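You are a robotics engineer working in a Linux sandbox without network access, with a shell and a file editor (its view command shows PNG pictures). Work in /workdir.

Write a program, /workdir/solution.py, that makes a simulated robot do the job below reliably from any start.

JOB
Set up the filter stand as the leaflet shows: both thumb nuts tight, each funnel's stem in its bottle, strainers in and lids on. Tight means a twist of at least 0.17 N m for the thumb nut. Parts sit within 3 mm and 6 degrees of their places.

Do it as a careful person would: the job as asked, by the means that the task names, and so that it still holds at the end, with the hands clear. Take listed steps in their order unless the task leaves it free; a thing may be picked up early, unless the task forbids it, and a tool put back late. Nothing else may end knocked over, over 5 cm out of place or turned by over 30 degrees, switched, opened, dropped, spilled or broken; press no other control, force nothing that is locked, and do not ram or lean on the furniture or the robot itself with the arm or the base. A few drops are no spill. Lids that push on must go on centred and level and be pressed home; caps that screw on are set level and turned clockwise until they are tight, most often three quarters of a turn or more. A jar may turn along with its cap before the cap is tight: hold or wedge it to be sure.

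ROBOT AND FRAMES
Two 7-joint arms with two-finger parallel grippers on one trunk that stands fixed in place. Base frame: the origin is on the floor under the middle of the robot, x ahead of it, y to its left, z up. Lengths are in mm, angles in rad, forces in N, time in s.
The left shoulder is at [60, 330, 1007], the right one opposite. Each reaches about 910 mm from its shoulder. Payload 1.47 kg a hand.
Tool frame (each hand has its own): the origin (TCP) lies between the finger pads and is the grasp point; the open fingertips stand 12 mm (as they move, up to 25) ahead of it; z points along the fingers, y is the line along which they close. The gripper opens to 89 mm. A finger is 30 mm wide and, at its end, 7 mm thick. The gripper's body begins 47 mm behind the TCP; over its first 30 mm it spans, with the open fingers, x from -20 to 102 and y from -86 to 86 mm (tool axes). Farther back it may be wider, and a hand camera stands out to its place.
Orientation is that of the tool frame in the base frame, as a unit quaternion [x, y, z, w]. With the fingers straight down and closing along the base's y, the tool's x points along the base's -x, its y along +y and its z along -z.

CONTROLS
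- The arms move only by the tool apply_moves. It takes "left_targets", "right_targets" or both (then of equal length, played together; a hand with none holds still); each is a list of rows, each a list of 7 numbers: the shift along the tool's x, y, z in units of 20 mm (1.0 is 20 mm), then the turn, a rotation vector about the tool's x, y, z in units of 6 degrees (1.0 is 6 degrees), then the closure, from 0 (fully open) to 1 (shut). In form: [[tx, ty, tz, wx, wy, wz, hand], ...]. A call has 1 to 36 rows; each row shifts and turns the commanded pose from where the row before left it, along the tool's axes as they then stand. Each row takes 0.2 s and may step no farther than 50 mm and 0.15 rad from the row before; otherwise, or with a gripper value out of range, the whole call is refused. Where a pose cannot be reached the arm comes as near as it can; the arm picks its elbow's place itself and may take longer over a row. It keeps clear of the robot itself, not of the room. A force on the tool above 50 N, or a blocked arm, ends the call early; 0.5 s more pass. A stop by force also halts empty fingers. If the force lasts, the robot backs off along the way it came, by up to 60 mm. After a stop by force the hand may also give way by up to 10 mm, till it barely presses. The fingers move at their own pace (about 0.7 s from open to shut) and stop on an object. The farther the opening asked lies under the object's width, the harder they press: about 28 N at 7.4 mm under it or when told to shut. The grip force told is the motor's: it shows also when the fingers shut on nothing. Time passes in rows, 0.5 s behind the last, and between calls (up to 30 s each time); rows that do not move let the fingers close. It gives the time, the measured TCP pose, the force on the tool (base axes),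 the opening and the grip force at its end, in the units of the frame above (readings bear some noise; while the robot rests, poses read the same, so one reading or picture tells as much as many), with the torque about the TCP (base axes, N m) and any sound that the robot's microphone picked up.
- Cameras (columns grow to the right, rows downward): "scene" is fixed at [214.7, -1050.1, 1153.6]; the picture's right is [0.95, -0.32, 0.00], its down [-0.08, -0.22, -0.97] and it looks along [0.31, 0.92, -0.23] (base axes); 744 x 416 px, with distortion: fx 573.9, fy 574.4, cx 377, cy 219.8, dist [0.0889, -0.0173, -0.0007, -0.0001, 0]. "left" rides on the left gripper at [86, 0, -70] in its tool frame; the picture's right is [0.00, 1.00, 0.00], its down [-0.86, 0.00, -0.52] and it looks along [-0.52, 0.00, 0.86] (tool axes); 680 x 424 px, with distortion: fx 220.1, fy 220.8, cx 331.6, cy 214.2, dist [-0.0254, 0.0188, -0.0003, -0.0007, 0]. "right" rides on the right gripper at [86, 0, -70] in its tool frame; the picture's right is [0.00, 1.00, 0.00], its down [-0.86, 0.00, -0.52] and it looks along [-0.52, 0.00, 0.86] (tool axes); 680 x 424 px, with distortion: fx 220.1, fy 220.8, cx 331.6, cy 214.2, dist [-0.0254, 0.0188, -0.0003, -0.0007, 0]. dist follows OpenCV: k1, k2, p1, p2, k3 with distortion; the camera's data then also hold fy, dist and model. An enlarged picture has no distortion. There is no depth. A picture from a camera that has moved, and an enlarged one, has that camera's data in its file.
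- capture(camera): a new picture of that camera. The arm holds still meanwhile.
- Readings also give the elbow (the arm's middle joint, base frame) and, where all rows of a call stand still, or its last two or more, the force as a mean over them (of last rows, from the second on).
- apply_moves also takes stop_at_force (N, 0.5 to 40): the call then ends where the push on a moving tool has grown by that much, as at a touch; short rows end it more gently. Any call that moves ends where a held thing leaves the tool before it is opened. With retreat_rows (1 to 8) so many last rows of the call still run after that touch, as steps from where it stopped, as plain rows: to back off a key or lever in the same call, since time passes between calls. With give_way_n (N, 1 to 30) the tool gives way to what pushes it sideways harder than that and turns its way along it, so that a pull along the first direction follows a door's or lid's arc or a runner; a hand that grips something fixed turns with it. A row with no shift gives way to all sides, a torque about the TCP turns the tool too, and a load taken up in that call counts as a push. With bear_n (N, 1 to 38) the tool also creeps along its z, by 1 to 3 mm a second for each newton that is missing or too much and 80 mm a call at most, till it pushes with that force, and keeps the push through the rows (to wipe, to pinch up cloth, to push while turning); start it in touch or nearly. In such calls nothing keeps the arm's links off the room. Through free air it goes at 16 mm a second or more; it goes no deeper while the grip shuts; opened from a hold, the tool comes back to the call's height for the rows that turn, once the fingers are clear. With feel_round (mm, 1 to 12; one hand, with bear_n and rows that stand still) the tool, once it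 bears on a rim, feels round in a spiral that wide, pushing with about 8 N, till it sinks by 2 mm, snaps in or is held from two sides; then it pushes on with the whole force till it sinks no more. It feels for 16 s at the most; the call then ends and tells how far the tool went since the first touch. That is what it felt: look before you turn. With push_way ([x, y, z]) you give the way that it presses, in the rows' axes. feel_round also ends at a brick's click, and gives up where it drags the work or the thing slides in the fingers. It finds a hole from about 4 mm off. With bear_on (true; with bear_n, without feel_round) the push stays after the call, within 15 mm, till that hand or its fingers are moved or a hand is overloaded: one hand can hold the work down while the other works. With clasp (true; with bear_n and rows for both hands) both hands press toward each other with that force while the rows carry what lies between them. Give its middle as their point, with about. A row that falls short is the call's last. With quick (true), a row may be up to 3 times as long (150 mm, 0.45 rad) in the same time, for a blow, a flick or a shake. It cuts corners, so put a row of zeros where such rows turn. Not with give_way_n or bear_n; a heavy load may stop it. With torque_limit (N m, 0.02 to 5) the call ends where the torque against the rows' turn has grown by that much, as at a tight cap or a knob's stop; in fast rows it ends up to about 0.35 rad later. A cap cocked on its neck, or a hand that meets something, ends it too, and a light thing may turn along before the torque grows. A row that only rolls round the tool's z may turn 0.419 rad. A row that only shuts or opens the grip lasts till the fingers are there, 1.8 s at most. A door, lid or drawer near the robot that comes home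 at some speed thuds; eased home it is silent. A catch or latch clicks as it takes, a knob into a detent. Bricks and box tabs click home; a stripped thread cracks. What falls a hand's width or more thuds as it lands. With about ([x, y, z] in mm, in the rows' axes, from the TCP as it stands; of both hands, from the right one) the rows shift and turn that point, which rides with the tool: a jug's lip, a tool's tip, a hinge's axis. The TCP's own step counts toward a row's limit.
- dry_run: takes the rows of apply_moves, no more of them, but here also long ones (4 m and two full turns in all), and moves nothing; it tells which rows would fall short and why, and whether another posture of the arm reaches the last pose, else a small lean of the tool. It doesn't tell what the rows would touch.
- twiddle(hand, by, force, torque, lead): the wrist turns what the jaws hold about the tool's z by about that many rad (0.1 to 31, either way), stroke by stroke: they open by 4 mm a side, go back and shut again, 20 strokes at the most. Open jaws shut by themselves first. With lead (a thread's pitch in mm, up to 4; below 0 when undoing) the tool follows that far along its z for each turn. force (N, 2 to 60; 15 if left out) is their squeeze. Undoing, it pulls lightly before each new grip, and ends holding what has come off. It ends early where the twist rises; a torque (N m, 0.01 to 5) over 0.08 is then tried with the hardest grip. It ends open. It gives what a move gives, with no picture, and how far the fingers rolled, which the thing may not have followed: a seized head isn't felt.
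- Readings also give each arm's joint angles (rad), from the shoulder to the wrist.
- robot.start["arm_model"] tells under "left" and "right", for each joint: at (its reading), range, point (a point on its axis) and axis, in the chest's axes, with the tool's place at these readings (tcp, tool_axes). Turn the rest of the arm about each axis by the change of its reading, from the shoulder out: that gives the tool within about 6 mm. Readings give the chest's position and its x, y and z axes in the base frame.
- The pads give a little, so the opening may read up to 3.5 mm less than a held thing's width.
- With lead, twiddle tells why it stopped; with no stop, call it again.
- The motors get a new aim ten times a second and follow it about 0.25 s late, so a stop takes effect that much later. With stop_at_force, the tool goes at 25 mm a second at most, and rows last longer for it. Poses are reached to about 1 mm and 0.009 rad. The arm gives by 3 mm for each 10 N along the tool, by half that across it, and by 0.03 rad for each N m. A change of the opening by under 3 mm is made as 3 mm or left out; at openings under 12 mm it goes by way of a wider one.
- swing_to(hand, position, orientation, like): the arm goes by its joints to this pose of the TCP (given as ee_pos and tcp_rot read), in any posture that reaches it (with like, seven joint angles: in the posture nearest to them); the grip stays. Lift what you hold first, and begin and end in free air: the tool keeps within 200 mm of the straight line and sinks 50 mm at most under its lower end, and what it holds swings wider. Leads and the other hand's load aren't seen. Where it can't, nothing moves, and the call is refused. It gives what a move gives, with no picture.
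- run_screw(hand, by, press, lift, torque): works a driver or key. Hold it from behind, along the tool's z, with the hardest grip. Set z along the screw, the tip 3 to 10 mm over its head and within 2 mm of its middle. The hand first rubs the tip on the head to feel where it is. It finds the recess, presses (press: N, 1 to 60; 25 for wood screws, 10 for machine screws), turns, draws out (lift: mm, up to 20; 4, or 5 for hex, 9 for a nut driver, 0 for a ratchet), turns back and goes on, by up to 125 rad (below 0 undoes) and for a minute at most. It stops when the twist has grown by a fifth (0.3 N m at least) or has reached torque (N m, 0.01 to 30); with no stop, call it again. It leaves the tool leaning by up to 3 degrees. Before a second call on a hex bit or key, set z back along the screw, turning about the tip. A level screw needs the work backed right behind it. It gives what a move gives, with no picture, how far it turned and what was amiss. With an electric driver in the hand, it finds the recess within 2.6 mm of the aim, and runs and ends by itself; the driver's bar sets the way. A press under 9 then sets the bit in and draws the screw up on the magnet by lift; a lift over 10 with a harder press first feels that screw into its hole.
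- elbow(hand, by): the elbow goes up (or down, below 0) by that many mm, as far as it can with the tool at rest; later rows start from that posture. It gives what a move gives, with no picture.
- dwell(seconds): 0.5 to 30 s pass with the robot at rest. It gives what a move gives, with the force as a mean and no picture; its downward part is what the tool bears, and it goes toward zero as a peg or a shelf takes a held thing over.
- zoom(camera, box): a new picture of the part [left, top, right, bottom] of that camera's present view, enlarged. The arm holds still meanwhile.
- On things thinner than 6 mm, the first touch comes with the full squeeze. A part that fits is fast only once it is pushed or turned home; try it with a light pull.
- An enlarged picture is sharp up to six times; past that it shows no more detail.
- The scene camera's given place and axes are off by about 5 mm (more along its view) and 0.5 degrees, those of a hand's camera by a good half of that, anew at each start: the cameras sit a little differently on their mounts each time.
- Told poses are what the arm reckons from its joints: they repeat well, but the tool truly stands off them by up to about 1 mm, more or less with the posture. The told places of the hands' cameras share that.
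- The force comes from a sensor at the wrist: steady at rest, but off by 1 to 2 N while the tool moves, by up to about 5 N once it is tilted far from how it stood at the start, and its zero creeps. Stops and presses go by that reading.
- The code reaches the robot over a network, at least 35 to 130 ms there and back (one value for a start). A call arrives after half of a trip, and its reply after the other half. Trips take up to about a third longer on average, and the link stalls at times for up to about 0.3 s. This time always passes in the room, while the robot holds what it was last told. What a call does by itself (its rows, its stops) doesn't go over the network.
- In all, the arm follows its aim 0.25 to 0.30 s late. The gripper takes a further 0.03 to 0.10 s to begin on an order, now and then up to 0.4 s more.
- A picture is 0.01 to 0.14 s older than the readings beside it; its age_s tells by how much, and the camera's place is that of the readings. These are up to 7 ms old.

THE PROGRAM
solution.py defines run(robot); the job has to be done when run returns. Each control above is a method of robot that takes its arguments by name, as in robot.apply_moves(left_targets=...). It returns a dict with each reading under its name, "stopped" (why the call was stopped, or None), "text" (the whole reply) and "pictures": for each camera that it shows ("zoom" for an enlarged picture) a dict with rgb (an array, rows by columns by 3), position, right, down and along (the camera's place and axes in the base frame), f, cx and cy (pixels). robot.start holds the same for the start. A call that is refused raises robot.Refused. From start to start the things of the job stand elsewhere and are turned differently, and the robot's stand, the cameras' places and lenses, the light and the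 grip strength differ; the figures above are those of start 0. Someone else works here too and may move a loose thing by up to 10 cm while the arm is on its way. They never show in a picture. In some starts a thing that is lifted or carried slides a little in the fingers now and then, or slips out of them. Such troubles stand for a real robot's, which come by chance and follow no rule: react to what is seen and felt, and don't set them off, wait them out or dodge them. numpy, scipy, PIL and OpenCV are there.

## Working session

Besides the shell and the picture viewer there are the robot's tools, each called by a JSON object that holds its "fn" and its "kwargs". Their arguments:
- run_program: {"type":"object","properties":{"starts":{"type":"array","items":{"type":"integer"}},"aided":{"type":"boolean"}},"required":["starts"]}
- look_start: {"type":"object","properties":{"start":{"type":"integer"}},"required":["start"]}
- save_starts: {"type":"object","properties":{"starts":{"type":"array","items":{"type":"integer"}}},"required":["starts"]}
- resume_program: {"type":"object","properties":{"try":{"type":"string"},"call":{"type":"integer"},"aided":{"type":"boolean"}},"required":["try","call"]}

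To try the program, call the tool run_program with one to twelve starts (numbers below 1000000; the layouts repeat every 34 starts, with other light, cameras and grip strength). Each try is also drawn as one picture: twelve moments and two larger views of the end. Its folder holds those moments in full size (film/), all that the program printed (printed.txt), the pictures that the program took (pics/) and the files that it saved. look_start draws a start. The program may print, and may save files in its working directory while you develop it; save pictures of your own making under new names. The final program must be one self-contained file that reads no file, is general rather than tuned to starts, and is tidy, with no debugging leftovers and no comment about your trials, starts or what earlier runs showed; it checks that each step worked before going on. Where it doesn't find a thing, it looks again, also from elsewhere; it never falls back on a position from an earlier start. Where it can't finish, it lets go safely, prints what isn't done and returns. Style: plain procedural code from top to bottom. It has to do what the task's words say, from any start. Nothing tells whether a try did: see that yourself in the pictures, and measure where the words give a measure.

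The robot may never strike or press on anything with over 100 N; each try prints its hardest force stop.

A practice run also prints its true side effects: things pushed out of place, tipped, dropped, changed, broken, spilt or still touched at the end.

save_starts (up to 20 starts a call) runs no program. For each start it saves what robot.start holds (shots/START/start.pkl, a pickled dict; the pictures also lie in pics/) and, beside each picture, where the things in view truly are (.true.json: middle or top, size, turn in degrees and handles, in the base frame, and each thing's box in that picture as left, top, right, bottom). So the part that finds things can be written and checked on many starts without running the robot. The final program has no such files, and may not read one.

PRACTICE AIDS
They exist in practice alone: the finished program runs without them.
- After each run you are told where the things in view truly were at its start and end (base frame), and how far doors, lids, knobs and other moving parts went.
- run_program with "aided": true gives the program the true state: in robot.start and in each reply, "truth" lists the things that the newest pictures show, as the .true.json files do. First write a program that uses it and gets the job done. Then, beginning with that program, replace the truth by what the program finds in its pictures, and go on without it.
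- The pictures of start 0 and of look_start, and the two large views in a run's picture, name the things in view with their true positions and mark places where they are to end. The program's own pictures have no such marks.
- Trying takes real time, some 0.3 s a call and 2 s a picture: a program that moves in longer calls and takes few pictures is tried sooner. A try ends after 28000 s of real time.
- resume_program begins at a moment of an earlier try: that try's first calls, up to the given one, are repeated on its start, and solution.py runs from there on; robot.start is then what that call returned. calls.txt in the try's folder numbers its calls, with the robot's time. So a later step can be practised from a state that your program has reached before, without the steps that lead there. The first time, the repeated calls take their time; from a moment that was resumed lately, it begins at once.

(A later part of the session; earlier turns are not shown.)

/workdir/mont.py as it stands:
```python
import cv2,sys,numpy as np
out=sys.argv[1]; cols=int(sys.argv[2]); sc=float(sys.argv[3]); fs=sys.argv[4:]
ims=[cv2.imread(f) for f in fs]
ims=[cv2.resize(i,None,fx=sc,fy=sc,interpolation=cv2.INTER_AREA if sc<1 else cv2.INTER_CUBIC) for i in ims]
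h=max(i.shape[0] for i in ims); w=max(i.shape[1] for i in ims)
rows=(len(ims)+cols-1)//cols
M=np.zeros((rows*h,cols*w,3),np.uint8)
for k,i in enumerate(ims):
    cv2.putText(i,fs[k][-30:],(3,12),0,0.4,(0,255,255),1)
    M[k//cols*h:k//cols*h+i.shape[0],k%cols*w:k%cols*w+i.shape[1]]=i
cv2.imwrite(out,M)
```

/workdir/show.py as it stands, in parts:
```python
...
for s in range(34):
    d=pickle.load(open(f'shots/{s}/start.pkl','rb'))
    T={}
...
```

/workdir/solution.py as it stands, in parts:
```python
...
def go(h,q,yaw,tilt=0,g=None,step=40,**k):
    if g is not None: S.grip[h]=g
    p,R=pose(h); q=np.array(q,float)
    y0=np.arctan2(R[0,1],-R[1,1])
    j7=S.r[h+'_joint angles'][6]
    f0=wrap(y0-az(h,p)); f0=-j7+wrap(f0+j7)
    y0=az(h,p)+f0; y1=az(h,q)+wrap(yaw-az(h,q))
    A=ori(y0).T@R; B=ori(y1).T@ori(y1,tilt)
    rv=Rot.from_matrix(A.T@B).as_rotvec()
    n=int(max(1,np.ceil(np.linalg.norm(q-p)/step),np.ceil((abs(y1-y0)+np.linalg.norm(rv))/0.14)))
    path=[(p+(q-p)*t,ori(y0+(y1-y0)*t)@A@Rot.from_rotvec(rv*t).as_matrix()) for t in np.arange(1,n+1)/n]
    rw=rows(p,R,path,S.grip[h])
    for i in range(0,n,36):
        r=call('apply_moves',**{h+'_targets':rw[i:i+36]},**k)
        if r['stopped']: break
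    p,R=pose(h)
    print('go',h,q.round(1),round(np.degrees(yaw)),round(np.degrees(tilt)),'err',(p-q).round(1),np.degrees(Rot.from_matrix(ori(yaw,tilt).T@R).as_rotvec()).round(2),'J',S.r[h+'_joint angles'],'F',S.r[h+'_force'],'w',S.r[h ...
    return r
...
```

```bash
cd /workdir; head -c 5500 runs/004_start2/printed.txt; ls runs/004_start2 runs/004_start2/pics; cat runs/004_start2/calls.txt | cut -c1-200 | head
```

```text
go left [ 400.  350. 1060.] 180 0 err [-0.5  0.2  0.1] [ 0.23 -0.   -0.  ] J [0.819, -0.634, -0.646, 2.204, -0.363, 1.475, -2.833] F [0.2, 0.2, -0.1] w 88.8 None 0.9
time: 1.2
left_ee_pos: [399.5, 350.2, 1060.1]
left_tcp_rot: [0.0, 1.0, -0.002, 0.0]
left_force: [0.2, 0.2, -0.1]
left_torque: [-0.04, 0.03, 0.01]
left_gripper_width: 88.8
left_gripper_force: 0.1
left_joint angles: [0.819, -0.634, -0.646, 2.204, -0.363, 1.475, -2.833]
left_elbow: [-13.1, 454.0, 1267.9]
right_ee_pos: [507.4, -31.4, 1012.7]
right_tcp_rot: [0.0, 1.0, 0.0, 0.0]
right_force: [0.1, -0.3, 0.1]
right_torque: [0.03, 0.01, 0.0]
right_gripper_width: 88.8
right_gripper_force: 0.3
right_joint angles: [0.131, 0.234, 0.518, 1.653, -0.12, 1.286, -2.47]
right_elbow: [167.9, -288.9, 1281.8]
left joints allow a turn about the tool's z of: [1.222, -6.283]
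chest position: [-0.1, 0.1, 1007.1]
chest axes: [[1.0, 0.0, 0.0], [0.0, 1.0, 0.0], [0.0, 0.0, 1.0]]
dict_keys(['stopped', 'text', 'time', 'left_ee_pos', 'left_tcp_rot', 'left_force', 'left_torque', 'left_gripper_width', 'left_gripper_force', 'left_joint angles', 'left_elbow', 'right_ee_pos', 'right_tcp_rot', 'right_force', 'right_torque', 'right_gripper_width', 'right_gripper_force', 'right_joint angles', 'right_elbow', "left joints allow a turn about the tool's z of", 'chest position', 'chest axes', 'pictures']) dict_keys([])
go left [ 400.  350. 1060.] 0 0 err [-1.2  0.9 -0.1] [   0.33    0.49 -162.28] J [0.983, -0.716, -0.738, 2.196, -0.461, 1.529, -3.046] F [0.0, 0.0, 0.3] w 88.8 stopped in row 4 (left hand): the arm was blocked (forearm on something outside); the commanded pose is now the measured one 0.9
0.7744095325469971 dict_keys(['stopped', 'text', 'time', 'left_ee_pos', 'left_tcp_rot', 'left_force', 'left_torque', 'left_gripper_width', 'left_gripper_force', 'left_joint angles', 'left_elbow', 'right_ee_pos', 'right_tcp_rot', 'right_force', 'right_torque', 'right_gripper_width', 'right_gripper_force', 'right_joint angles', 'right_elbow', "left joints allow a turn about the tool's z of", 'the left forearm leant on something, up to 35 N', 'chest position', 'chest axes', 'hardest press of base, trunk or arm so far', 'stops so far', 'stopped in row 4 (left hand)', 'pictures'])
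go right [ 450. -250. 1060.] 0 0 err [-0.5  0.6  0.7] [0.   0.11 0.23] J [-0.154, -0.293, 0.307, 2.058, 0.089, 1.361, 0.129] F [-0.1, -0.1, 0.1] w 88.8 None 3.5
go right [ 520.  -50. 1000.] 30 30 err [-0.9  0.8 -1.2] [ 0.07  0.01 -0.24] J [0.049, -0.115, 0.499, 2.269, 0.087, 0.452, -0.038] F [-0.8, -0.3, -0.8] w 88.8 None 1.1
0.6133341789245605
go right [ 600. -100. 1000.] 20 30 err [ 0.4 -0.2  0.6] [-0.2   0.12  0.26] J [-0.03, 0.061, 0.443, 2.087, -0.122, 0.476, 0.154] F [-1.0, -0.6, -0.4] w 88.8 None 1.1
go right [ 750. -330.  960.] 0 0 err [ 0.1  0.7 -1. ] [ 0.11 -0.11 -0.11] J [-0.075, 0.997, 0.253, 0.567, -0.211, 1.593, 0.058] F [0.1, -0.5, -0.1] w 88.8 None 1.5
go right [ 760. -330.  960.] 0 0 err [-7.2  1.3 -0.8] [ 0.   -0.11 -0.11] J [-0.042, 1.103, 0.241, 0.367, -0.216, 1.682, 0.042] F [0.3, -0.5, 0.1] w 88.8 None 0.9
go right [ 770. -330.  960.] 0 0 err [-17.3   1.3  -0.7] [ 0.   -0.11 -0.11] J [-0.042, 1.103, 0.241, 0.368, -0.216, 1.682, 0.042] F [0.4, -0.5, 0.1] w 88.8 None 0.4
go right [ 780. -330.  960.] 0 0 err [-27.3   1.3  -0.7] [ 0.   -0.11 -0.11] J [-0.042, 1.103, 0.241, 0.368, -0.216, 1.682, 0.042] F [0.4, -0.5, 0.2] w 88.8 None 0.7
go right [ 800. -330.  960.] 0 0 err [-46.9   1.6  -0.9] [ 0.   -0.11 -0.11] J [-0.042, 1.101, 0.241, 0.372, -0.215, 1.679, 0.042] F [0.2, -0.6, 0.2] w 88.8 None 0.4
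go right [ 820. -330.  960.] 0 30 err [-0.4  0.   0.3] [ 0.14 -0.2  -0.08] J [-0.222, 0.709, 0.321, 1.286, -0.312, 0.665, 0.166] F [-0.7, -0.9, -0.3] w 88.8 None 0.8
go right [ 860. -330.  960.] 0 30 err [0.3 0.  0.1] [-0.08  0.16 -0.14] J [-0.154, 0.904, 0.3, 0.949, -0.314, 0.794, 0.131] F [-0.9, -0.7, 0.5] w 88.8 None 0.8
go right [ 900. -330.  960.] 0 30 err [-14.8  -0.5  -0.5] [0.11 0.13 0.03] J [-0.056, 1.166, 0.227, 0.464, -0.236, 0.997, 0.054] F [-0.9, -0.5, 0.1] w 88.8 None 0.6
go right [ 450. -330. 1060.] 0 0 err [ 1.2  1.5 -0.6] [-0.34  0.    0.34] J [-0.229, -0.305, 0.202, 2.08, 0.056, 1.361, -0.042] F [-0.1, -0.6, 0.0] w 88.8 None 1.9
go right [ 450. -330. 1060.] 0 0 err [-0.4 -0.1  0. ] [ 0.11  0.34 -0.23] J [-0.229, -0.314, 0.194, 2.087, 0.063, 1.358, -0.059] F [-0.2, -0.2, 0.0] w 88.8 None 0.8
88.8
go right [ 450. -330. 1060.] 0 0 err [ 0.2 -0.4 -0.1] [ 0.   -0.34 -0.23] J [-0.229, -0.302, 0.195, 2.075, 0.058, 1.372, -0.058] F [-0.3, -0.3, 0.0] w 70.7 None 0.7
70.7
go right [ 450. -330. 1060.] 0 0 err [-0.3  0.   0.4] [0.11 0.34 0.46] J [-0.229, -0.314, 0.195, 2.086, 0.063, 1.36, -0.049] F [0.0, -0.2, -0.2] w 52.9 None 0.7
52.9
go right [ 450. -330. 1060.] 0 0 err [ 0.3 -0.2  0.1] [-0.23  0.    0.  ] J [-0.229, -0.307, 0.197, 2.08, 0.056, 1.363, -0.052] F [0.0, -0.2, -0.2] w 35.9 None 0.6
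35.9
go right [ 450. -330. 1060.] 0 0 err [ 0.3  0.4 -0.3] [ 0.11 -0.34  0.  ] J [-0.227, -0.302, 0.195, 2.075, 0.059, 1.37, -0.052] F [0.0, -0.1, 0.1] w 18.1 None 0.4
18.1
go right [ 450. -330. 1060.] 0 0 err [ 0.1 -0.1 -0.7] [0.23 0.23 0.  ] J [-0.227, -0.312, 0.192, 2.087, 0.063, 1.356, -0.058] F [0.2, -0.1, -0.1] w 0.0 None 0.4
0.0
go left [ 560.  330. 1000.] 0 30 err [-162.2   20.9   56.3] [  42.92   -4.93 -156.38] J [0.99, -0.716, -0.735, 2.206, -0.476, 1.532, -3.039] F [0.5, -1.8, 0.0] w 88.8 stopped in row 2 (left hand): the arm was blocked (forearm on something outside); the commanded pose runs/004_start2:
calls.txt
film
film.png
log.pkl
pics
printed.txt
solution.py

runs/004_start2/pics:
000_left.json
000_left.png
000_right.json
000_right.png
000_scene.json
000_scene.png
003_left.json
003_left.png
006_right.json
006_right.png
008_right.json
008_right.png
009_zoom.json
009_zoom.png
011_right.json
011_right.png
026_right.json
026_right.png
030_right.json
030_right.png
033_right.json
033_right.png
036_right.json
036_right.png
040_right.json
040_right.png
043_right.json
043_right.png
046_left.json
046_left.png
047_zoom.json
047_zoom.png
1 1.2 s apply_moves
2 2.6 s apply_moves
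3 2.6 s capture
4 8.0 s apply_moves
5 8.1 s capture
6 10.3 s apply_moves
7 10.4 s capture
8 10.5 s zoom
9 12.5 s apply_moves
10 12.6 s capture
```

View /workdir/runs/004_start2/film.png

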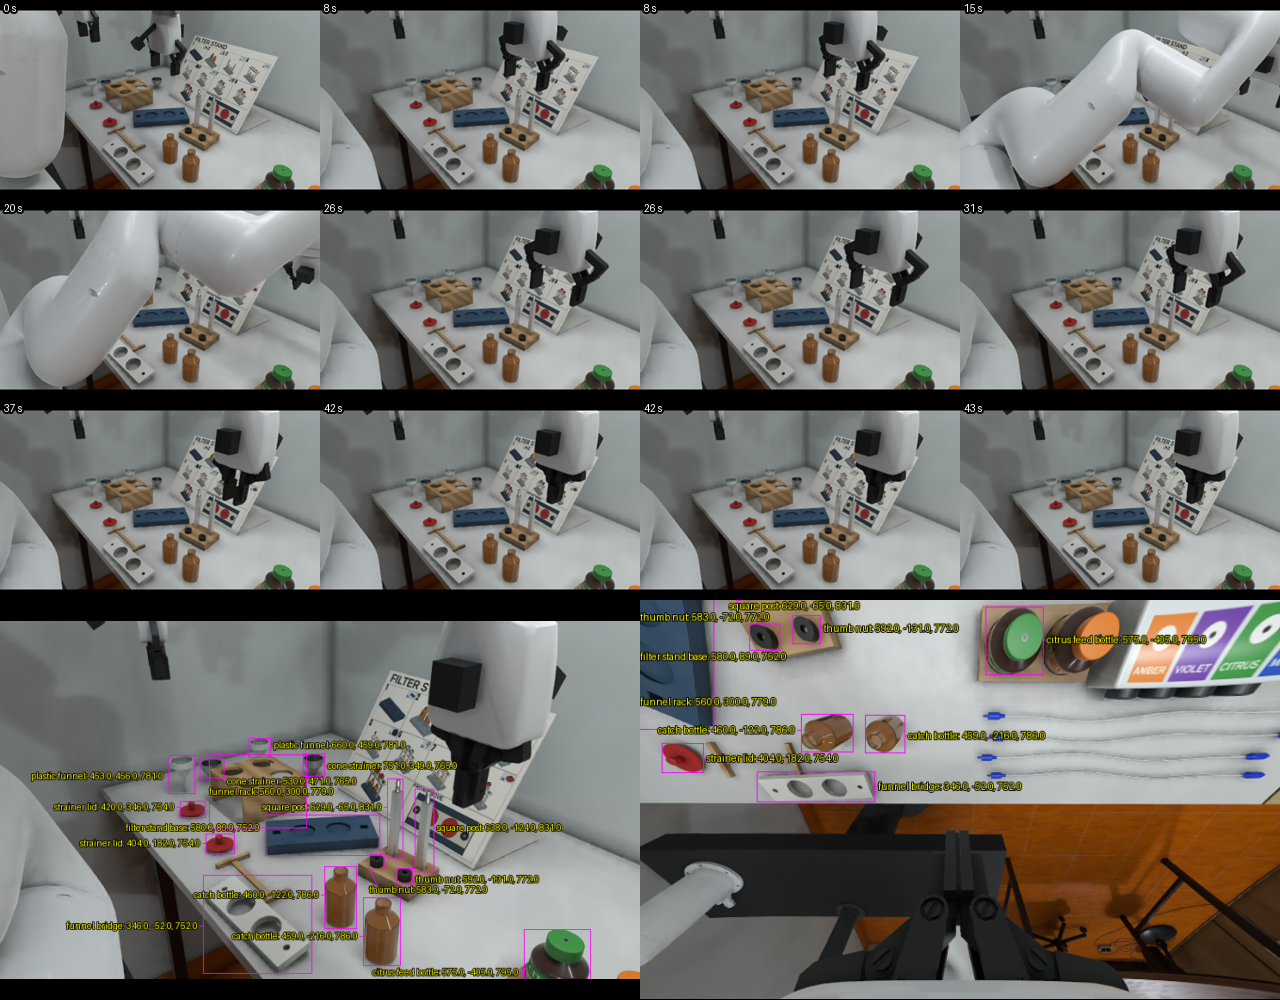

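```bash
cd /workdir; P=runs/004_start2/pics; python3 mont.py v/a.png 2 1.15 $P/003_left.png $P/008_right.png $P/009_zoom.png $P/011_right.png $P/026_right.png $P/036_right.png; cat $P/009_zoom.json
```

```text
{"position": [552.8, -28.8, 1102.8], "right": [0.5039, -0.8638, 0.0002], "down": [-0.8637, -0.5038, 0.0177], "along": [-0.0152, -0.0091, -0.9998], "f": 436.2, "cx": 322.5, "cy": 215.8, "age_s": 0.107}
```

View /workdir/v/a.png

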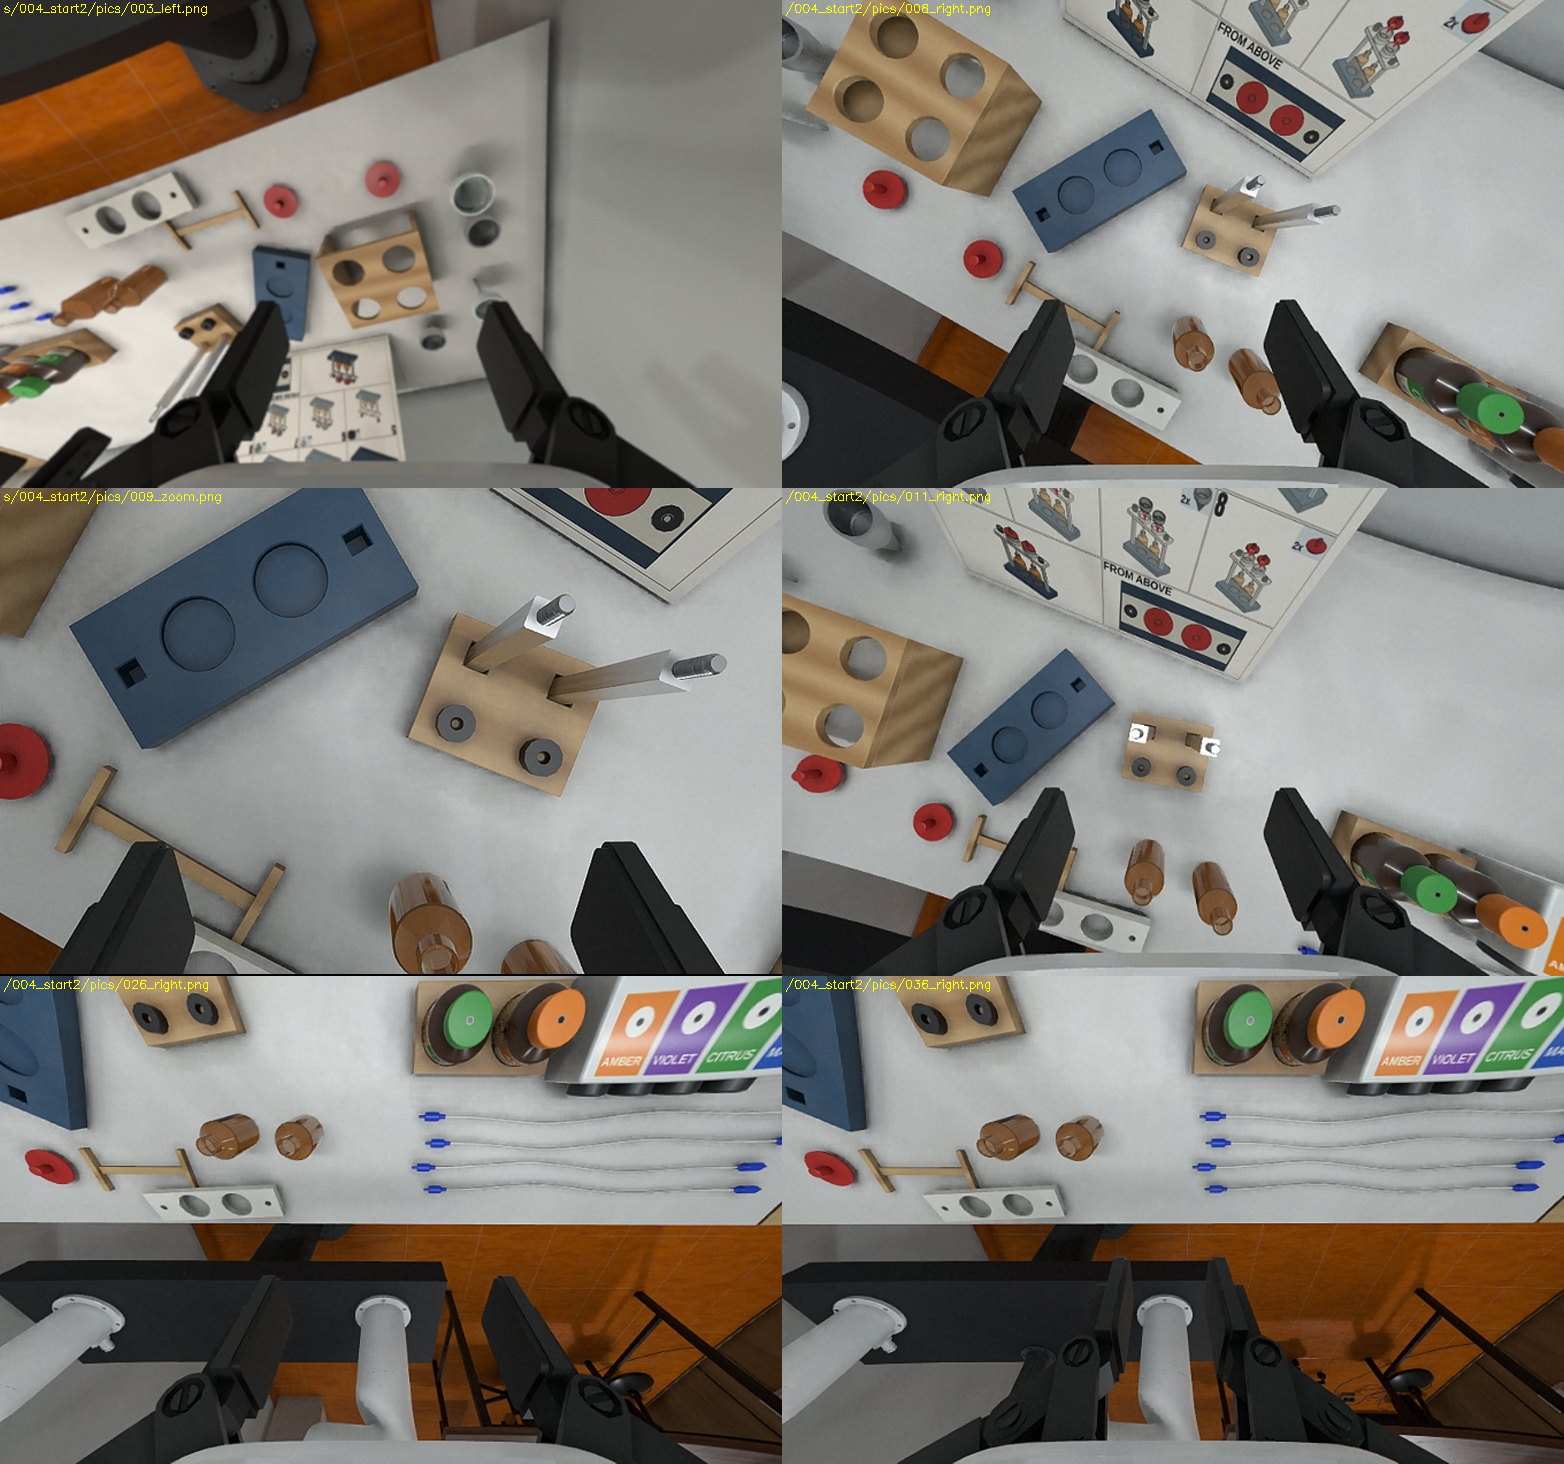

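```bash
cd /workdir; cat > cam.py <<'E'
import numpy as np, cv2, pickle
def project(pic,P):
    d=np.asarray(P,float)-pic['position']
    z=d@pic['along']; z=np.where(z>1,z,np.nan); x=d@pic['right']/z; y=d@pic['down']/z
    if 'dist' in pic:
        k1,k2,p1,p2,k3=pic['dist']; r2=x*x+y*y; k=1+r2*(k1+r2*(k2+r2*k3))
        x,y=x*k+2*p1*x*y+p2*(r2+2*x*x), y*k+p1*(r2+2*y*y)+2*p2*x*y
    return np.stack([pic['f']*x+pic['cx'],pic.get('fy',pic['f'])*y+pic['cy']],-1)
def ortho(pic,z,x0,x1,y0,y1,s):
    xs=np.arange(x1,x0,-s); ys=np.arange(y1,y0,-s)
    X,Y=np.meshgrid(xs,ys,indexing='ij')
    uv=np.nan_to_num(project(pic,np.stack([X,Y,np.full_like(X,z,dtype=float)],-1)),nan=-10).astype(np.float32)
    return cv2.remap(pic['rgb'][...,::-1].copy(),uv[...,0],uv[...,1],cv2.INTER_LINEAR)
E
python3 - <<'E'
from cam import *
ims=[]
for s in [0,1,2,3,6,7,8,10,12,14,20,24,28,29,30,32]:
    d=pickle.load(open(f'shots/{s}/start.pkl','rb'))
    im=ortho(d['pictures']['left'],740,250,1150,-300,700,2.5)
    for x in range(300,1150,100):
        cv2.line(im,(0,int((1150-x)/2.5)),(10,int((1150-x)/2.5)),(0,255,255));cv2.putText(im,str(x),(10,int((1150-x)/2.5)+3),0,0.33,(0,255,255))
    for y in range(-200,700,100):
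        cv2.line(im,(int((700-y)/2.5),350),(int((700-y)/2.5),360),(0,255,255));cv2.putText(im,str(y),(int((700-y)/2.5)-10,348),0,0.33,(0,255,255))
    cv2.putText(im,str(s),(350,20),0,0.6,(0,0,255))
    ims.append(im)
cv2.imwrite('v/a.png',np.vstack([np.hstack(ims[i:i+4]) for i in range(0,16,4)]))
E
```

```text
(no output)
```

View /workdir/v/a.png

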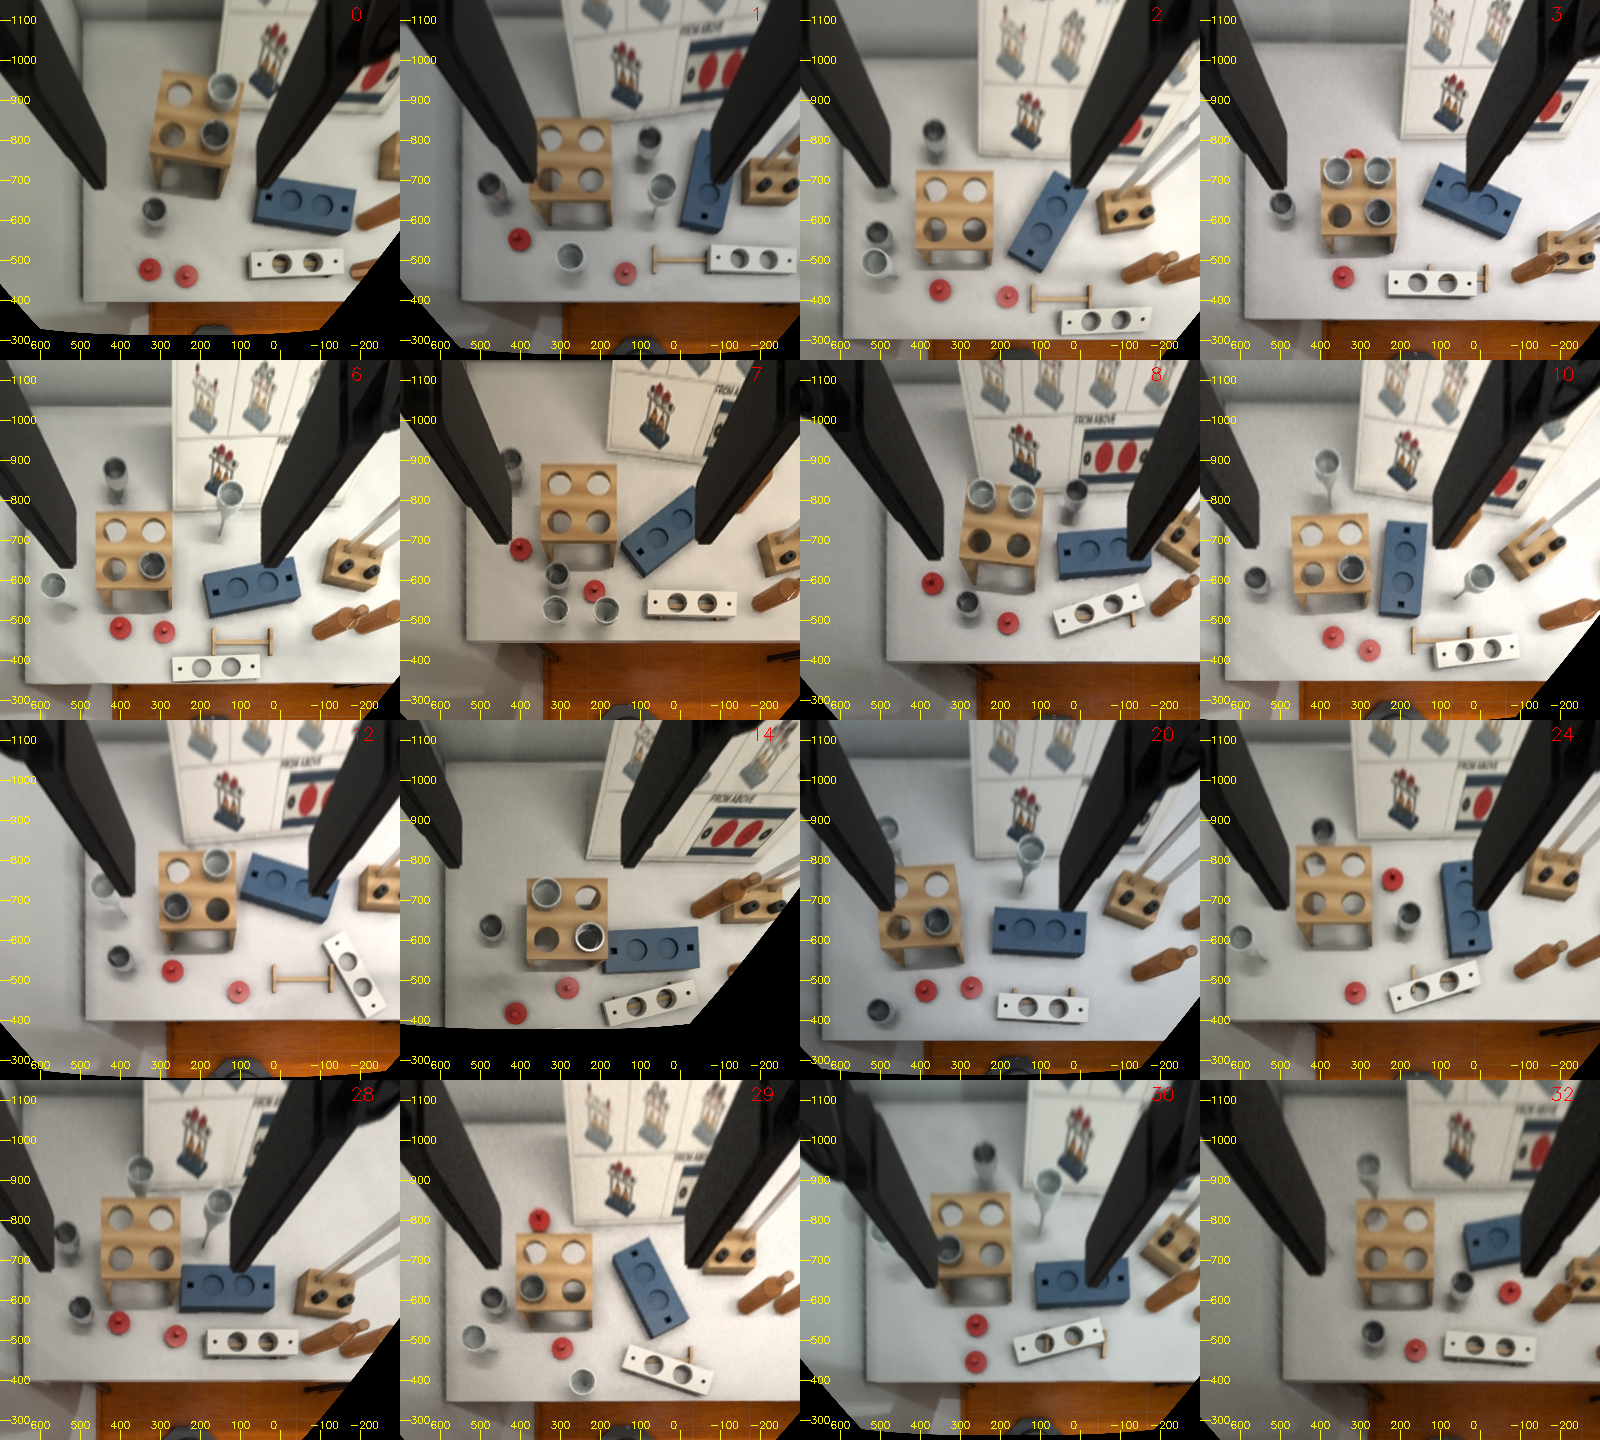

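```bash
cd /workdir
cat > exp_lib.py <<'E'
import numpy as np, time, pickle
from scipy.spatial.transform import Rotation as Rot
SH={'left':np.array([60,330,1007.]),'right':np.array([60,-330,1007.])}
d=np.radians
class S: pass
def init(robot):
    S.robot=robot; S.r=robot.start; S.grip={'left':0.,'right':0.}; S.log=[]; S.model=robot.start.get('arm_model')
    S.cmd={h:pose(h) for h in SH}
def pose(h): return np.array(S.r[h+'_ee_pos']),Rot.from_quat(S.r[h+'_tcp_rot']).as_matrix()
def ori(yaw,tilt=0):
    return Rot.from_euler('z',yaw).as_matrix()@np.diag([1.,-1,-1])@Rot.from_euler('y',tilt).as_matrix()
def wrap(a): return (a+np.pi)%(2*np.pi)-np.pi
def az(h,p): return np.arctan2(p[1]-SH[h][1],p[0]-SH[h][0])
def call(name,**k):
    t=time.time(); r=getattr(S.robot,name)(**k)
    if 'left_ee_pos' in r: S.r=r
    S.dt=time.time()-t
    return r
def rows(p,R,path,g):
    out=[]
    for q,Q in path:
        out.append([*(R.T@(q-p)/20),*(Rot.from_matrix(R.T@Q).as_rotvec()/np.radians(6)),g]); p,R=q,Q
    return [[float(x) for x in r] for r in out]
def rep(h,tag,r):
    p,R=pose(h); q,Q=S.cmd[h]
    print(tag,h,q.round(1),'err',(p-q).round(1),np.degrees(Rot.from_matrix(R@Q.T).as_rotvec()).round(2),'J',np.round(S.r[h+'_joint angles'],2).tolist(),'E',np.round(S.r[h+'_elbow']).astype(int),'F',S.r[h+'_force'],'T',S.r[h+'_torque'],'w',S.r[h+'_gripper_width'],r['stopped'] or '',extra(r))
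def extra(r):
    return [l for l in r['text'].split('\n') if not l.startswith(('left_','right_','time','chest','left joints','right joints','stops so','hardest','stopped'))] or ''
def go(h,q,yaw,tilt=0,g=None,step=40,hold=0,**k):
    if g is not None: S.grip[h]=g
    p,R=S.cmd[h]; q=np.array(q,float)
    y0=np.arctan2(R[0,1],-R[1,1])
    j7=S.r[h+'_joint angles'][6]*(1 if h=='left' else -1)
    f0=wrap(y0-az(h,p)); f0=j7+wrap(f0-j7)
    y0=az(h,p)+f0; y1=az(h,q)+wrap(yaw-az(h,q))
    A=ori(y0).T@R; B=ori(y1).T@ori(y1,tilt)
    rv=Rot.from_matrix(A.T@B).as_rotvec()
    n=int(max(1,np.ceil(np.linalg.norm(q-p)/step),np.ceil((abs(y1-y0)+np.linalg.norm(rv))/0.14)))
    path=[(p+(q-p)*t,ori(y0+(y1-y0)*t)@A@Rot.from_rotvec(rv*t).as_matrix()) for t in np.arange(1,n+1)/n]
    path+=path[-1:]*hold
    rw=rows(p,R,path,S.grip[h])
    for i in range(0,len(rw),36):
        r=call('apply_moves',**{h+'_targets':rw[i:i+36]},**k)
        if r['stopped']: break
    S.cmd[h]=path[-1]
    rep(h,'go %d %d'%(round(np.degrees(yaw)),round(np.degrees(tilt))),r)
    if r['stopped']: S.cmd[h]=pose(h)
    return r
def grip(h,g,**k):
    S.grip[h]=g; r=call('apply_moves',**{h+'_targets':[[0,0,0,0,0,0,g]]},**k); rep(h,'grip',r); return r
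def snap(h,box=None,tag=''):
    p0=pose(h)[0] if h in SH else 0
    r=call('capture',camera=h) if box is None else call('zoom',camera=h,box=[int(b) for b in box])
    pic=dict(r['pictures'][h if box is None else 'zoom']); pic['tag']=tag; pic['hand']=h; pic['read']={k:v for k,v in S.r.items() if k not in('pictures','text','arm_model')}
    S.log.append(pic); return pic
def project(pic,P):
    d=np.asarray(P,float)-pic['position']
    z=d@pic['along']; z=np.where(z>1,z,np.nan); x=d@pic['right']/z; y=d@pic['down']/z
    if 'dist' in pic:
        k1,k2,p1,p2,k3=pic['dist']; r2=x*x+y*y; k=1+r2*(k1+r2*(k2+r2*k3))
        x,y=x*k+2*p1*x*y+p2*(r2+2*x*x), y*k+p1*(r2+2*y*y)+2*p2*x*y
    return np.stack([pic['f']*x+pic['cx'],pic.get('fy',pic['f'])*y+pic['cy']],-1)
def aim(h,P,size,tag='',full=None):
    full=full or snap(h,tag='full')
    H,W=full['rgb'].shape[:2]
    u,v=project(full,P); r=size*full['f']/((np.array(P)-full['position'])@full['along'])
    r=min(max(r,H/12),H/2); w=r*W/H
    u=np.clip(u,w,W-w); v=np.clip(v,r,H-r)
    snap(h,(u-w,v-r,u+w,v+r),tag); return full
def save(n='log.pkl'): pickle.dump(S.log,open(n,'wb'))
E
cat > e1.py <<'E'
def run(robot):
    init(robot)
    go('right',[450,-250,1060],0); p=snap('right'); print('creep',pose('right'))
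    go('left',[480,250,1060],0)
    r=call('elbow',hand='left',by=50); rep('left','elbow',r)
    go('left',[480,330,1000],0,d(30))
    go('left',[450,300,900],d(20),d(30))
    f=aim('left',[453,456,781],55,'funnel');aim('left',[420,346,754],35,'lid',f); aim('left',[530,471,765],40,'strainer',f)
    go('left',[430,440,900],d(0),d(30))
    f=aim('left',[453,456,800],45,'funnel');aim('left',[530,471,765],40,'strainer',f)
    go('left',[500,420,900],d(20),d(30))
    f=aim('left',[453,456,800],45,'funnel');aim('left',[530,471,765],40,'strainer',f)
    go('left',[370,250,900],d(0),d(30))
    go('left',[370,250,800],d(0),d(30))
    f=aim('left',[420,346,754],30,'lid');aim('left',[453,456,781],55,'funnel',f); aim('left',[530,471,765],40,'strainer',f)
    go('left',[370,250,1000],d(0),d(30))
    go('left',[450,330,1060],d(0),d(0))
    go('right',[500,0,1000],d(30),d(30))
    go('right',[530,70,870],d(40),d(30))
    f=aim('right',[580,89,764],90,'base'); aim('right',[580+74,89-43,764],15,'sock',f); aim('right',[580-74,89+43,764],15,'sock',f); aim('right',[580+29,89-17,764],35,'pock',f); aim('right',[629,-65,900],25,'post',f); aim('right',[583,-72,772],20,'nut',f); aim('right',[460,-122,786],55,'bottle',f)
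    go('right',[530,70,1000],d(40),d(30))
    go('right',[580,-70,980],d(20),d(30))
    f=aim('right',[629,-65,900],20,'post'); aim('right',[583,-72,772],20,'nut',f); aim('right',[612,-98,766],60,'block',f)
    go('right',[350,-52,980],d(0),d(30))
    go('right',[330,-52,880],d(0),d(30))
    f=aim('right',[346,-52,756],80,'bridge'); aim('right',[346,30,756],20,'hole',f); aim('right',[346,-20,756],35,'hole',f); aim('right',[460,-122,800],50,'bottle',f)
    go('right',[420,-122,900],d(0),d(30))
    f=aim('right',[460,-122,820],30,'bottle');aim('right',[460,-216,786],55,'bottle',f)
    go('right',[450,-250,1060],0)
    save()
E
cat exp_lib.py e1.py > solution.py
```

```text
(no output)
```

{"fn": "run_program", "kwargs": {"starts": [2]}}

```text
start 2: the program ran to its end; ended at 40 s after 54 calls; force stops 0; side effects: none; picture: runs/005_start2/film.png
truly, at the start (base frame, mm): filter stand base middle [580.0, 89.0, 752.0], turned 150.0 degrees; funnel bridge middle [346.0, -52.0, 752.0], turned 93.0 degrees; square post middle [629.0, -65.0, 831.0], turned -81.0 degrees; catch bottle middle [460.0, -122.0, 786.0], turned 128.0 degrees; plastic funnel middle [660.0, 459.0, 781.0], turned -4.0 degrees; cone strainer middle [530.0, 471.0, 765.0], turned -91.0 degrees; strainer lid middle [420.0, 346.0, 754.0], turned -67.0 degrees; square post middle [638.0, -124.0, 831.0], turned -81.0 degrees; catch bottle middle [459.0, -216.0, 786.0], turned -101.0 degrees; plastic funnel middle [453.0, 456.0, 781.0], turned -166.0 degrees; cone strainer middle [751.0, 349.0, 765.0], turned 141.0 degrees; strainer lid middle [404.0, 182.0, 754.0], turned -58.0 degrees; thumb nut middle [583.0, -72.0, 772.0], turned -81.0 degrees; thumb nut middle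 [592.0, -131.0, 772.0], turned -81.0 degrees; post block middle [612.0, -98.0, 756.0], turned -81.0 degrees; bridge rest middle [400.0, 50.0, 745.0], turned -90.0 degrees
truly, at the end (base frame, mm): filter stand base middle [580.0, 89.0, 752.0], turned 150.0 degrees; funnel bridge middle [346.0, -52.0, 752.0], turned 93.0 degrees; square post middle [629.0, -65.0, 831.0], turned -81.0 degrees; catch bottle middle [460.0, -122.0, 786.0], turned 128.0 degrees; plastic funnel middle [660.0, 459.0, 781.0], turned -4.0 degrees; cone strainer middle [530.0, 471.0, 765.0], turned -91.0 degrees; strainer lid middle [420.0, 346.0, 754.0], turned -67.0 degrees; square post middle [638.0, -124.0, 831.0], turned -81.0 degrees; catch bottle middle [459.0, -216.0, 786.0], turned -101.0 degrees; plastic funnel middle [453.0, 456.0, 781.0], turned -166.0 degrees; cone strainer middle [751.0, 349.0, 765.0], turned 141.0 degrees; strainer lid middle [404.0, 182.0, 754.0], turned -58.0 degrees; thumb nut middle [583.0, -72.0, 772.0], turned -81.0 degrees; thumb nut middle [592.0, -131.0, 772.0], turned -81.0 degrees; funnel rack middle [560.0, 300.0, 779.0], turned -90.0 degrees; citrus feed bottle middle [575.0, -405.0, 795.0], turned -90.0 degrees
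0 1304] F [0.8, 0.6, -1.1] T [-0.06, 0.04, -0.04] w 88.8  
go 0 30 left [370. 250. 900.] err [-0.1  0.6 -1.3] [-0.2  -0.13  0.3 ] J [0.31, -0.78, -0.06, 3.08, -0.48, 0.37, 0.67] E [-101  384 1251] F [1.1, 0.5, -1.0] T [-0.06, 0.07, -0.05] w 88.8  
go 0 30 left [370. 250. 800.] err [-0.2 -0.5 -1.2] [-0.11 -0.02 -0.03] J [0.76, -0.24, -0.71, 2.88, -2.03, 0.19, 2.02] E [  61  376 1301] F [1.1, 0.2, -0.7] T [-0.03, 0.08, -0.02] w 88.8  
go 0 30 left [ 370.  250. 1000.] err [ -0.9   1.1 -76.8] [ 0.5  0.2 -0.1] J [0.67, -0.91, -0.43, 3.0, -0.87, 0.66, 0.92] E [ -85  472 1224] F [1.2, 0.9, -1.2] T [-0.1, 0.07, -0.07] w 88.8 stopped in row 5 (left hand): the arm was blocked (forearm on something outside); the commanded pose is now the measured one ['the left forearm leant on something, up to 35 N']
go 0 0 left [ 450.  330. 1060.] err [-0.2 -0.8 -0.1] [ 0.11 -0.11 -0.23] J [0.97, -0.46, -0.78, 2.07, -0.33, 1.42, 0.3] E [  36  432 1286] F [0.3, 0.1, -0.1] T [-0.04, 0.03, 0.0] w 88.8  
go 30 30 right [ 500.    0. 1000.] err [-0.9  0.8  2.3] [ 0.1   0.29 -0.2 ] J [0.05, -0.08, 0.6, 2.22, -0.04, 0.47, 0.18] E [  78 -299 1303] F [-1.1, -0.6, -1.0] T [0.1, -0.23, 0.01] w 88.8  
go 40 30 right [530.  70. 870.] err [-0.5  2.4  2.5] [0.02 0.04 0.07] J [0.24, 0.4, 0.44, 2.06, -0.6, 0.22, 0.46] E [ 209 -271 1258] F [-1.2, 0.0, -0.3] T [0.01, -0.18, -0.06] w 88.8  
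go 40 30 right [ 530.   70. 1000.] err [-0.9  0.6  1.2] [ 0.04  0.17 -0.13] J [0.05, 0.19, 0.69, 1.96, -0.24, 0.52, 0.18] E [ 153 -292 1287] F [-0.3, -1.1, -0.9] T [0.16, -0.09, 0.04] w 88.8  
go 20 30 right [580. -70. 980.] err [-0.5  1.2  1.7] [0.38 0.05 0.37] J [-0.07, 0.07, 0.55, 2.14, -0.21, 0.43, 0.28] E [ 127 -307 1296] F [-0.9, -0.6, -0.5] T [0.07, -0.16, 0.01] w 88.8  
go 0 30 right [350. -52. 980.] err [-0.8  0.   1.6] [0.11 0.2  0.03] J [0.14, -0.63, 0.75, 2.59, 0.05, 0.68, 0.83] E [ -86 -314 1266] F [-0.8, -0.3, -0.4] T [0.04, -0.13, 0.02] w 88.8  
go 0 30 right [330. -52. 880.] err [-0.4  1.1  1.6] [ 0.11 -0.02  0.03] J [0.01, -0.52, 1.01, 2.76, -0.0, 0.38, 1.03] E [ -62 -286 1275] F [-0.9, -0.5, 0.3] T [0.07, -0.1, 0.05] w 88.8  
go 0 30 right [ 420. -122.  900.] err [-0.1  0.4  0.8] [0.22 0.2  0.06] J [-0.13, -0.41, 0.77, 2.74, -0.1, 0.27, 0.75] E [ -16 -283 1291] F [-1.2, -0.4, 0.1] T [0.06, -0.14, 0.02] w 88.8  
go 0 0 right [ 450. -250. 1060.] err [-0.7  1.   1.2] [ 0.34 -0.23  0.11] J [-0.03, -0.29, 0.2, 2.06, 0.06, 1.36, 0.15] E [  27 -319 1303] F [0.5, 0.0, -0.1] T [-0.01, 0.08, -0.01] w 88.8
```

```bash
cd /workdir; head -9 runs/005_start2/printed.txt; cat > tags.py <<'E'
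import pickle,sys,cv2,numpy as np
L=pickle.load(open(sys.argv[1]+'/log.pkl','rb')); idx=[int(a) for a in sys.argv[4:]]; cols=int(sys.argv[2]); sc=float(sys.argv[3])
if not idx: print([(i,p['tag']) for i,p in enumerate(L)]); sys.exit()
ims=[]
for i in idx:
    im=cv2.resize(L[i]['rgb'][...,::-1],(int(680*sc),int(424*sc)),interpolation=cv2.INTER_AREA); cv2.putText(im,'%d %s'%(i,L[i]['tag']),(3,14),0,0.5,(0,255,255),1); ims.append(im)
while len(ims)%cols: ims.append(ims[0]*0)
cv2.imwrite('v/a.png',np.vstack([np.hstack(ims[i:i+cols]) for i in range(0,len(ims),cols)]))
E
python3 tags.py runs/005_start2 1 1;python3 tags.py runs/005_start2 3 0.8 2 3 4 6 7 9 10 12 13
```

```text
go 0 0 right [ 450. -250. 1060.] err [-0.5 -0.3  0.7] [ 0.23  0.   -0.23] J [-0.15, -0.29, 0.3, 2.06, 0.09, 1.36, 0.12] E [  26 -309 1302] F [-0.1, 0.1, -0.1] T [-0.02, 0.0, 0.0] w 88.8  
creep (array([ 449.5, -250.3, 1060.7]), array([[ 9.999920e-01, -3.999968e-03,  7.999936e-06],
       [-3.999968e-03, -9.999840e-01,  3.999968e-03],
       [-7.999936e-06, -3.999968e-03, -9.999920e-01]]))
go 0 0 left [ 480.  250. 1060.] err [ 0.4  0.6 -1. ] [-0.23  0.23  0.23] J [0.4, -0.18, -0.19, 1.96, -0.03, 1.35, 0.22] E [  63  339 1304] F [-0.3, 0.2, -0.1] T [-0.04, -0.04, 0.0] w 88.8  
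elbow left [ 480.  250. 1060.] err [ 0.1  0.6 -1.2] [-0.23  0.23  0.11] J [0.4, -0.18, -0.19, 1.96, -0.03, 1.35, 0.22] E [  63  340 1304] F [0.0, 0.0, 0.0] T [0.0, -0.01, 0.01] w 88.8  ['left hand out of reach, approached as far as the arm can: row 1']
go 0 30 left [ 480.  330. 1000.] err [ 0.2 -0.2 -0.5] [-0.   -0.02  0.  ] J [0.29, -0.55, -0.29, 2.64, -0.3, 0.52, 0.22] E [ -41  375 1284] F [1.2, 0.9, -0.9] T [-0.1, 0.08, -0.07] w 88.8  
go 20 30 left [450. 300. 900.] err [ 0.1  0.  -1.6] [-0.16  0.06  0.12] J [-0.07, -0.4, 0.18, 2.82, -0.56, 0.29, 0.97] E [  -6  316 1297] F [1.3, 0.9, -1.1] T [-0.08, 0.09, -0.04] w 88.8  
go 0 30 left [430. 440. 900.] err [ 0.2  0.1 -0.5] [-0.3  -0.27 -0.2 ] J [0.24, -0.52, -0.72, 2.87, -0.42, 0.22, -0.1] E [ -40  390 1281] F [1.2, 0.1, -0.6] T [-0.02, 0.11, -0.02] w 88.8  
[(0, ''), (1, 'full'), (2, 'funnel'), (3, 'lid'), (4, 'strainer'), (5, 'full'), (6, 'funnel'), (7, 'strainer'), (8, 'full'), (9, 'funnel'), (10, 'strainer'), (11, 'full'), (12, 'lid'), (13, 'funnel'), (14, 'strainer'), (15, 'full'), (16, 'base'), (17, 'sock'), (18, 'sock'), (19, 'pock'), (20, 'post'), (21, 'nut'), (22, 'bottle'), (23, 'full'), (24, 'post'), (25, 'nut'), (26, 'block'), (27, 'full'), (28, 'bridge'), (29, 'hole'), (30, 'hole'), (31, 'bottle'), (32, 'full'), (33, 'bottle'), (34, 'bottle')]
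```

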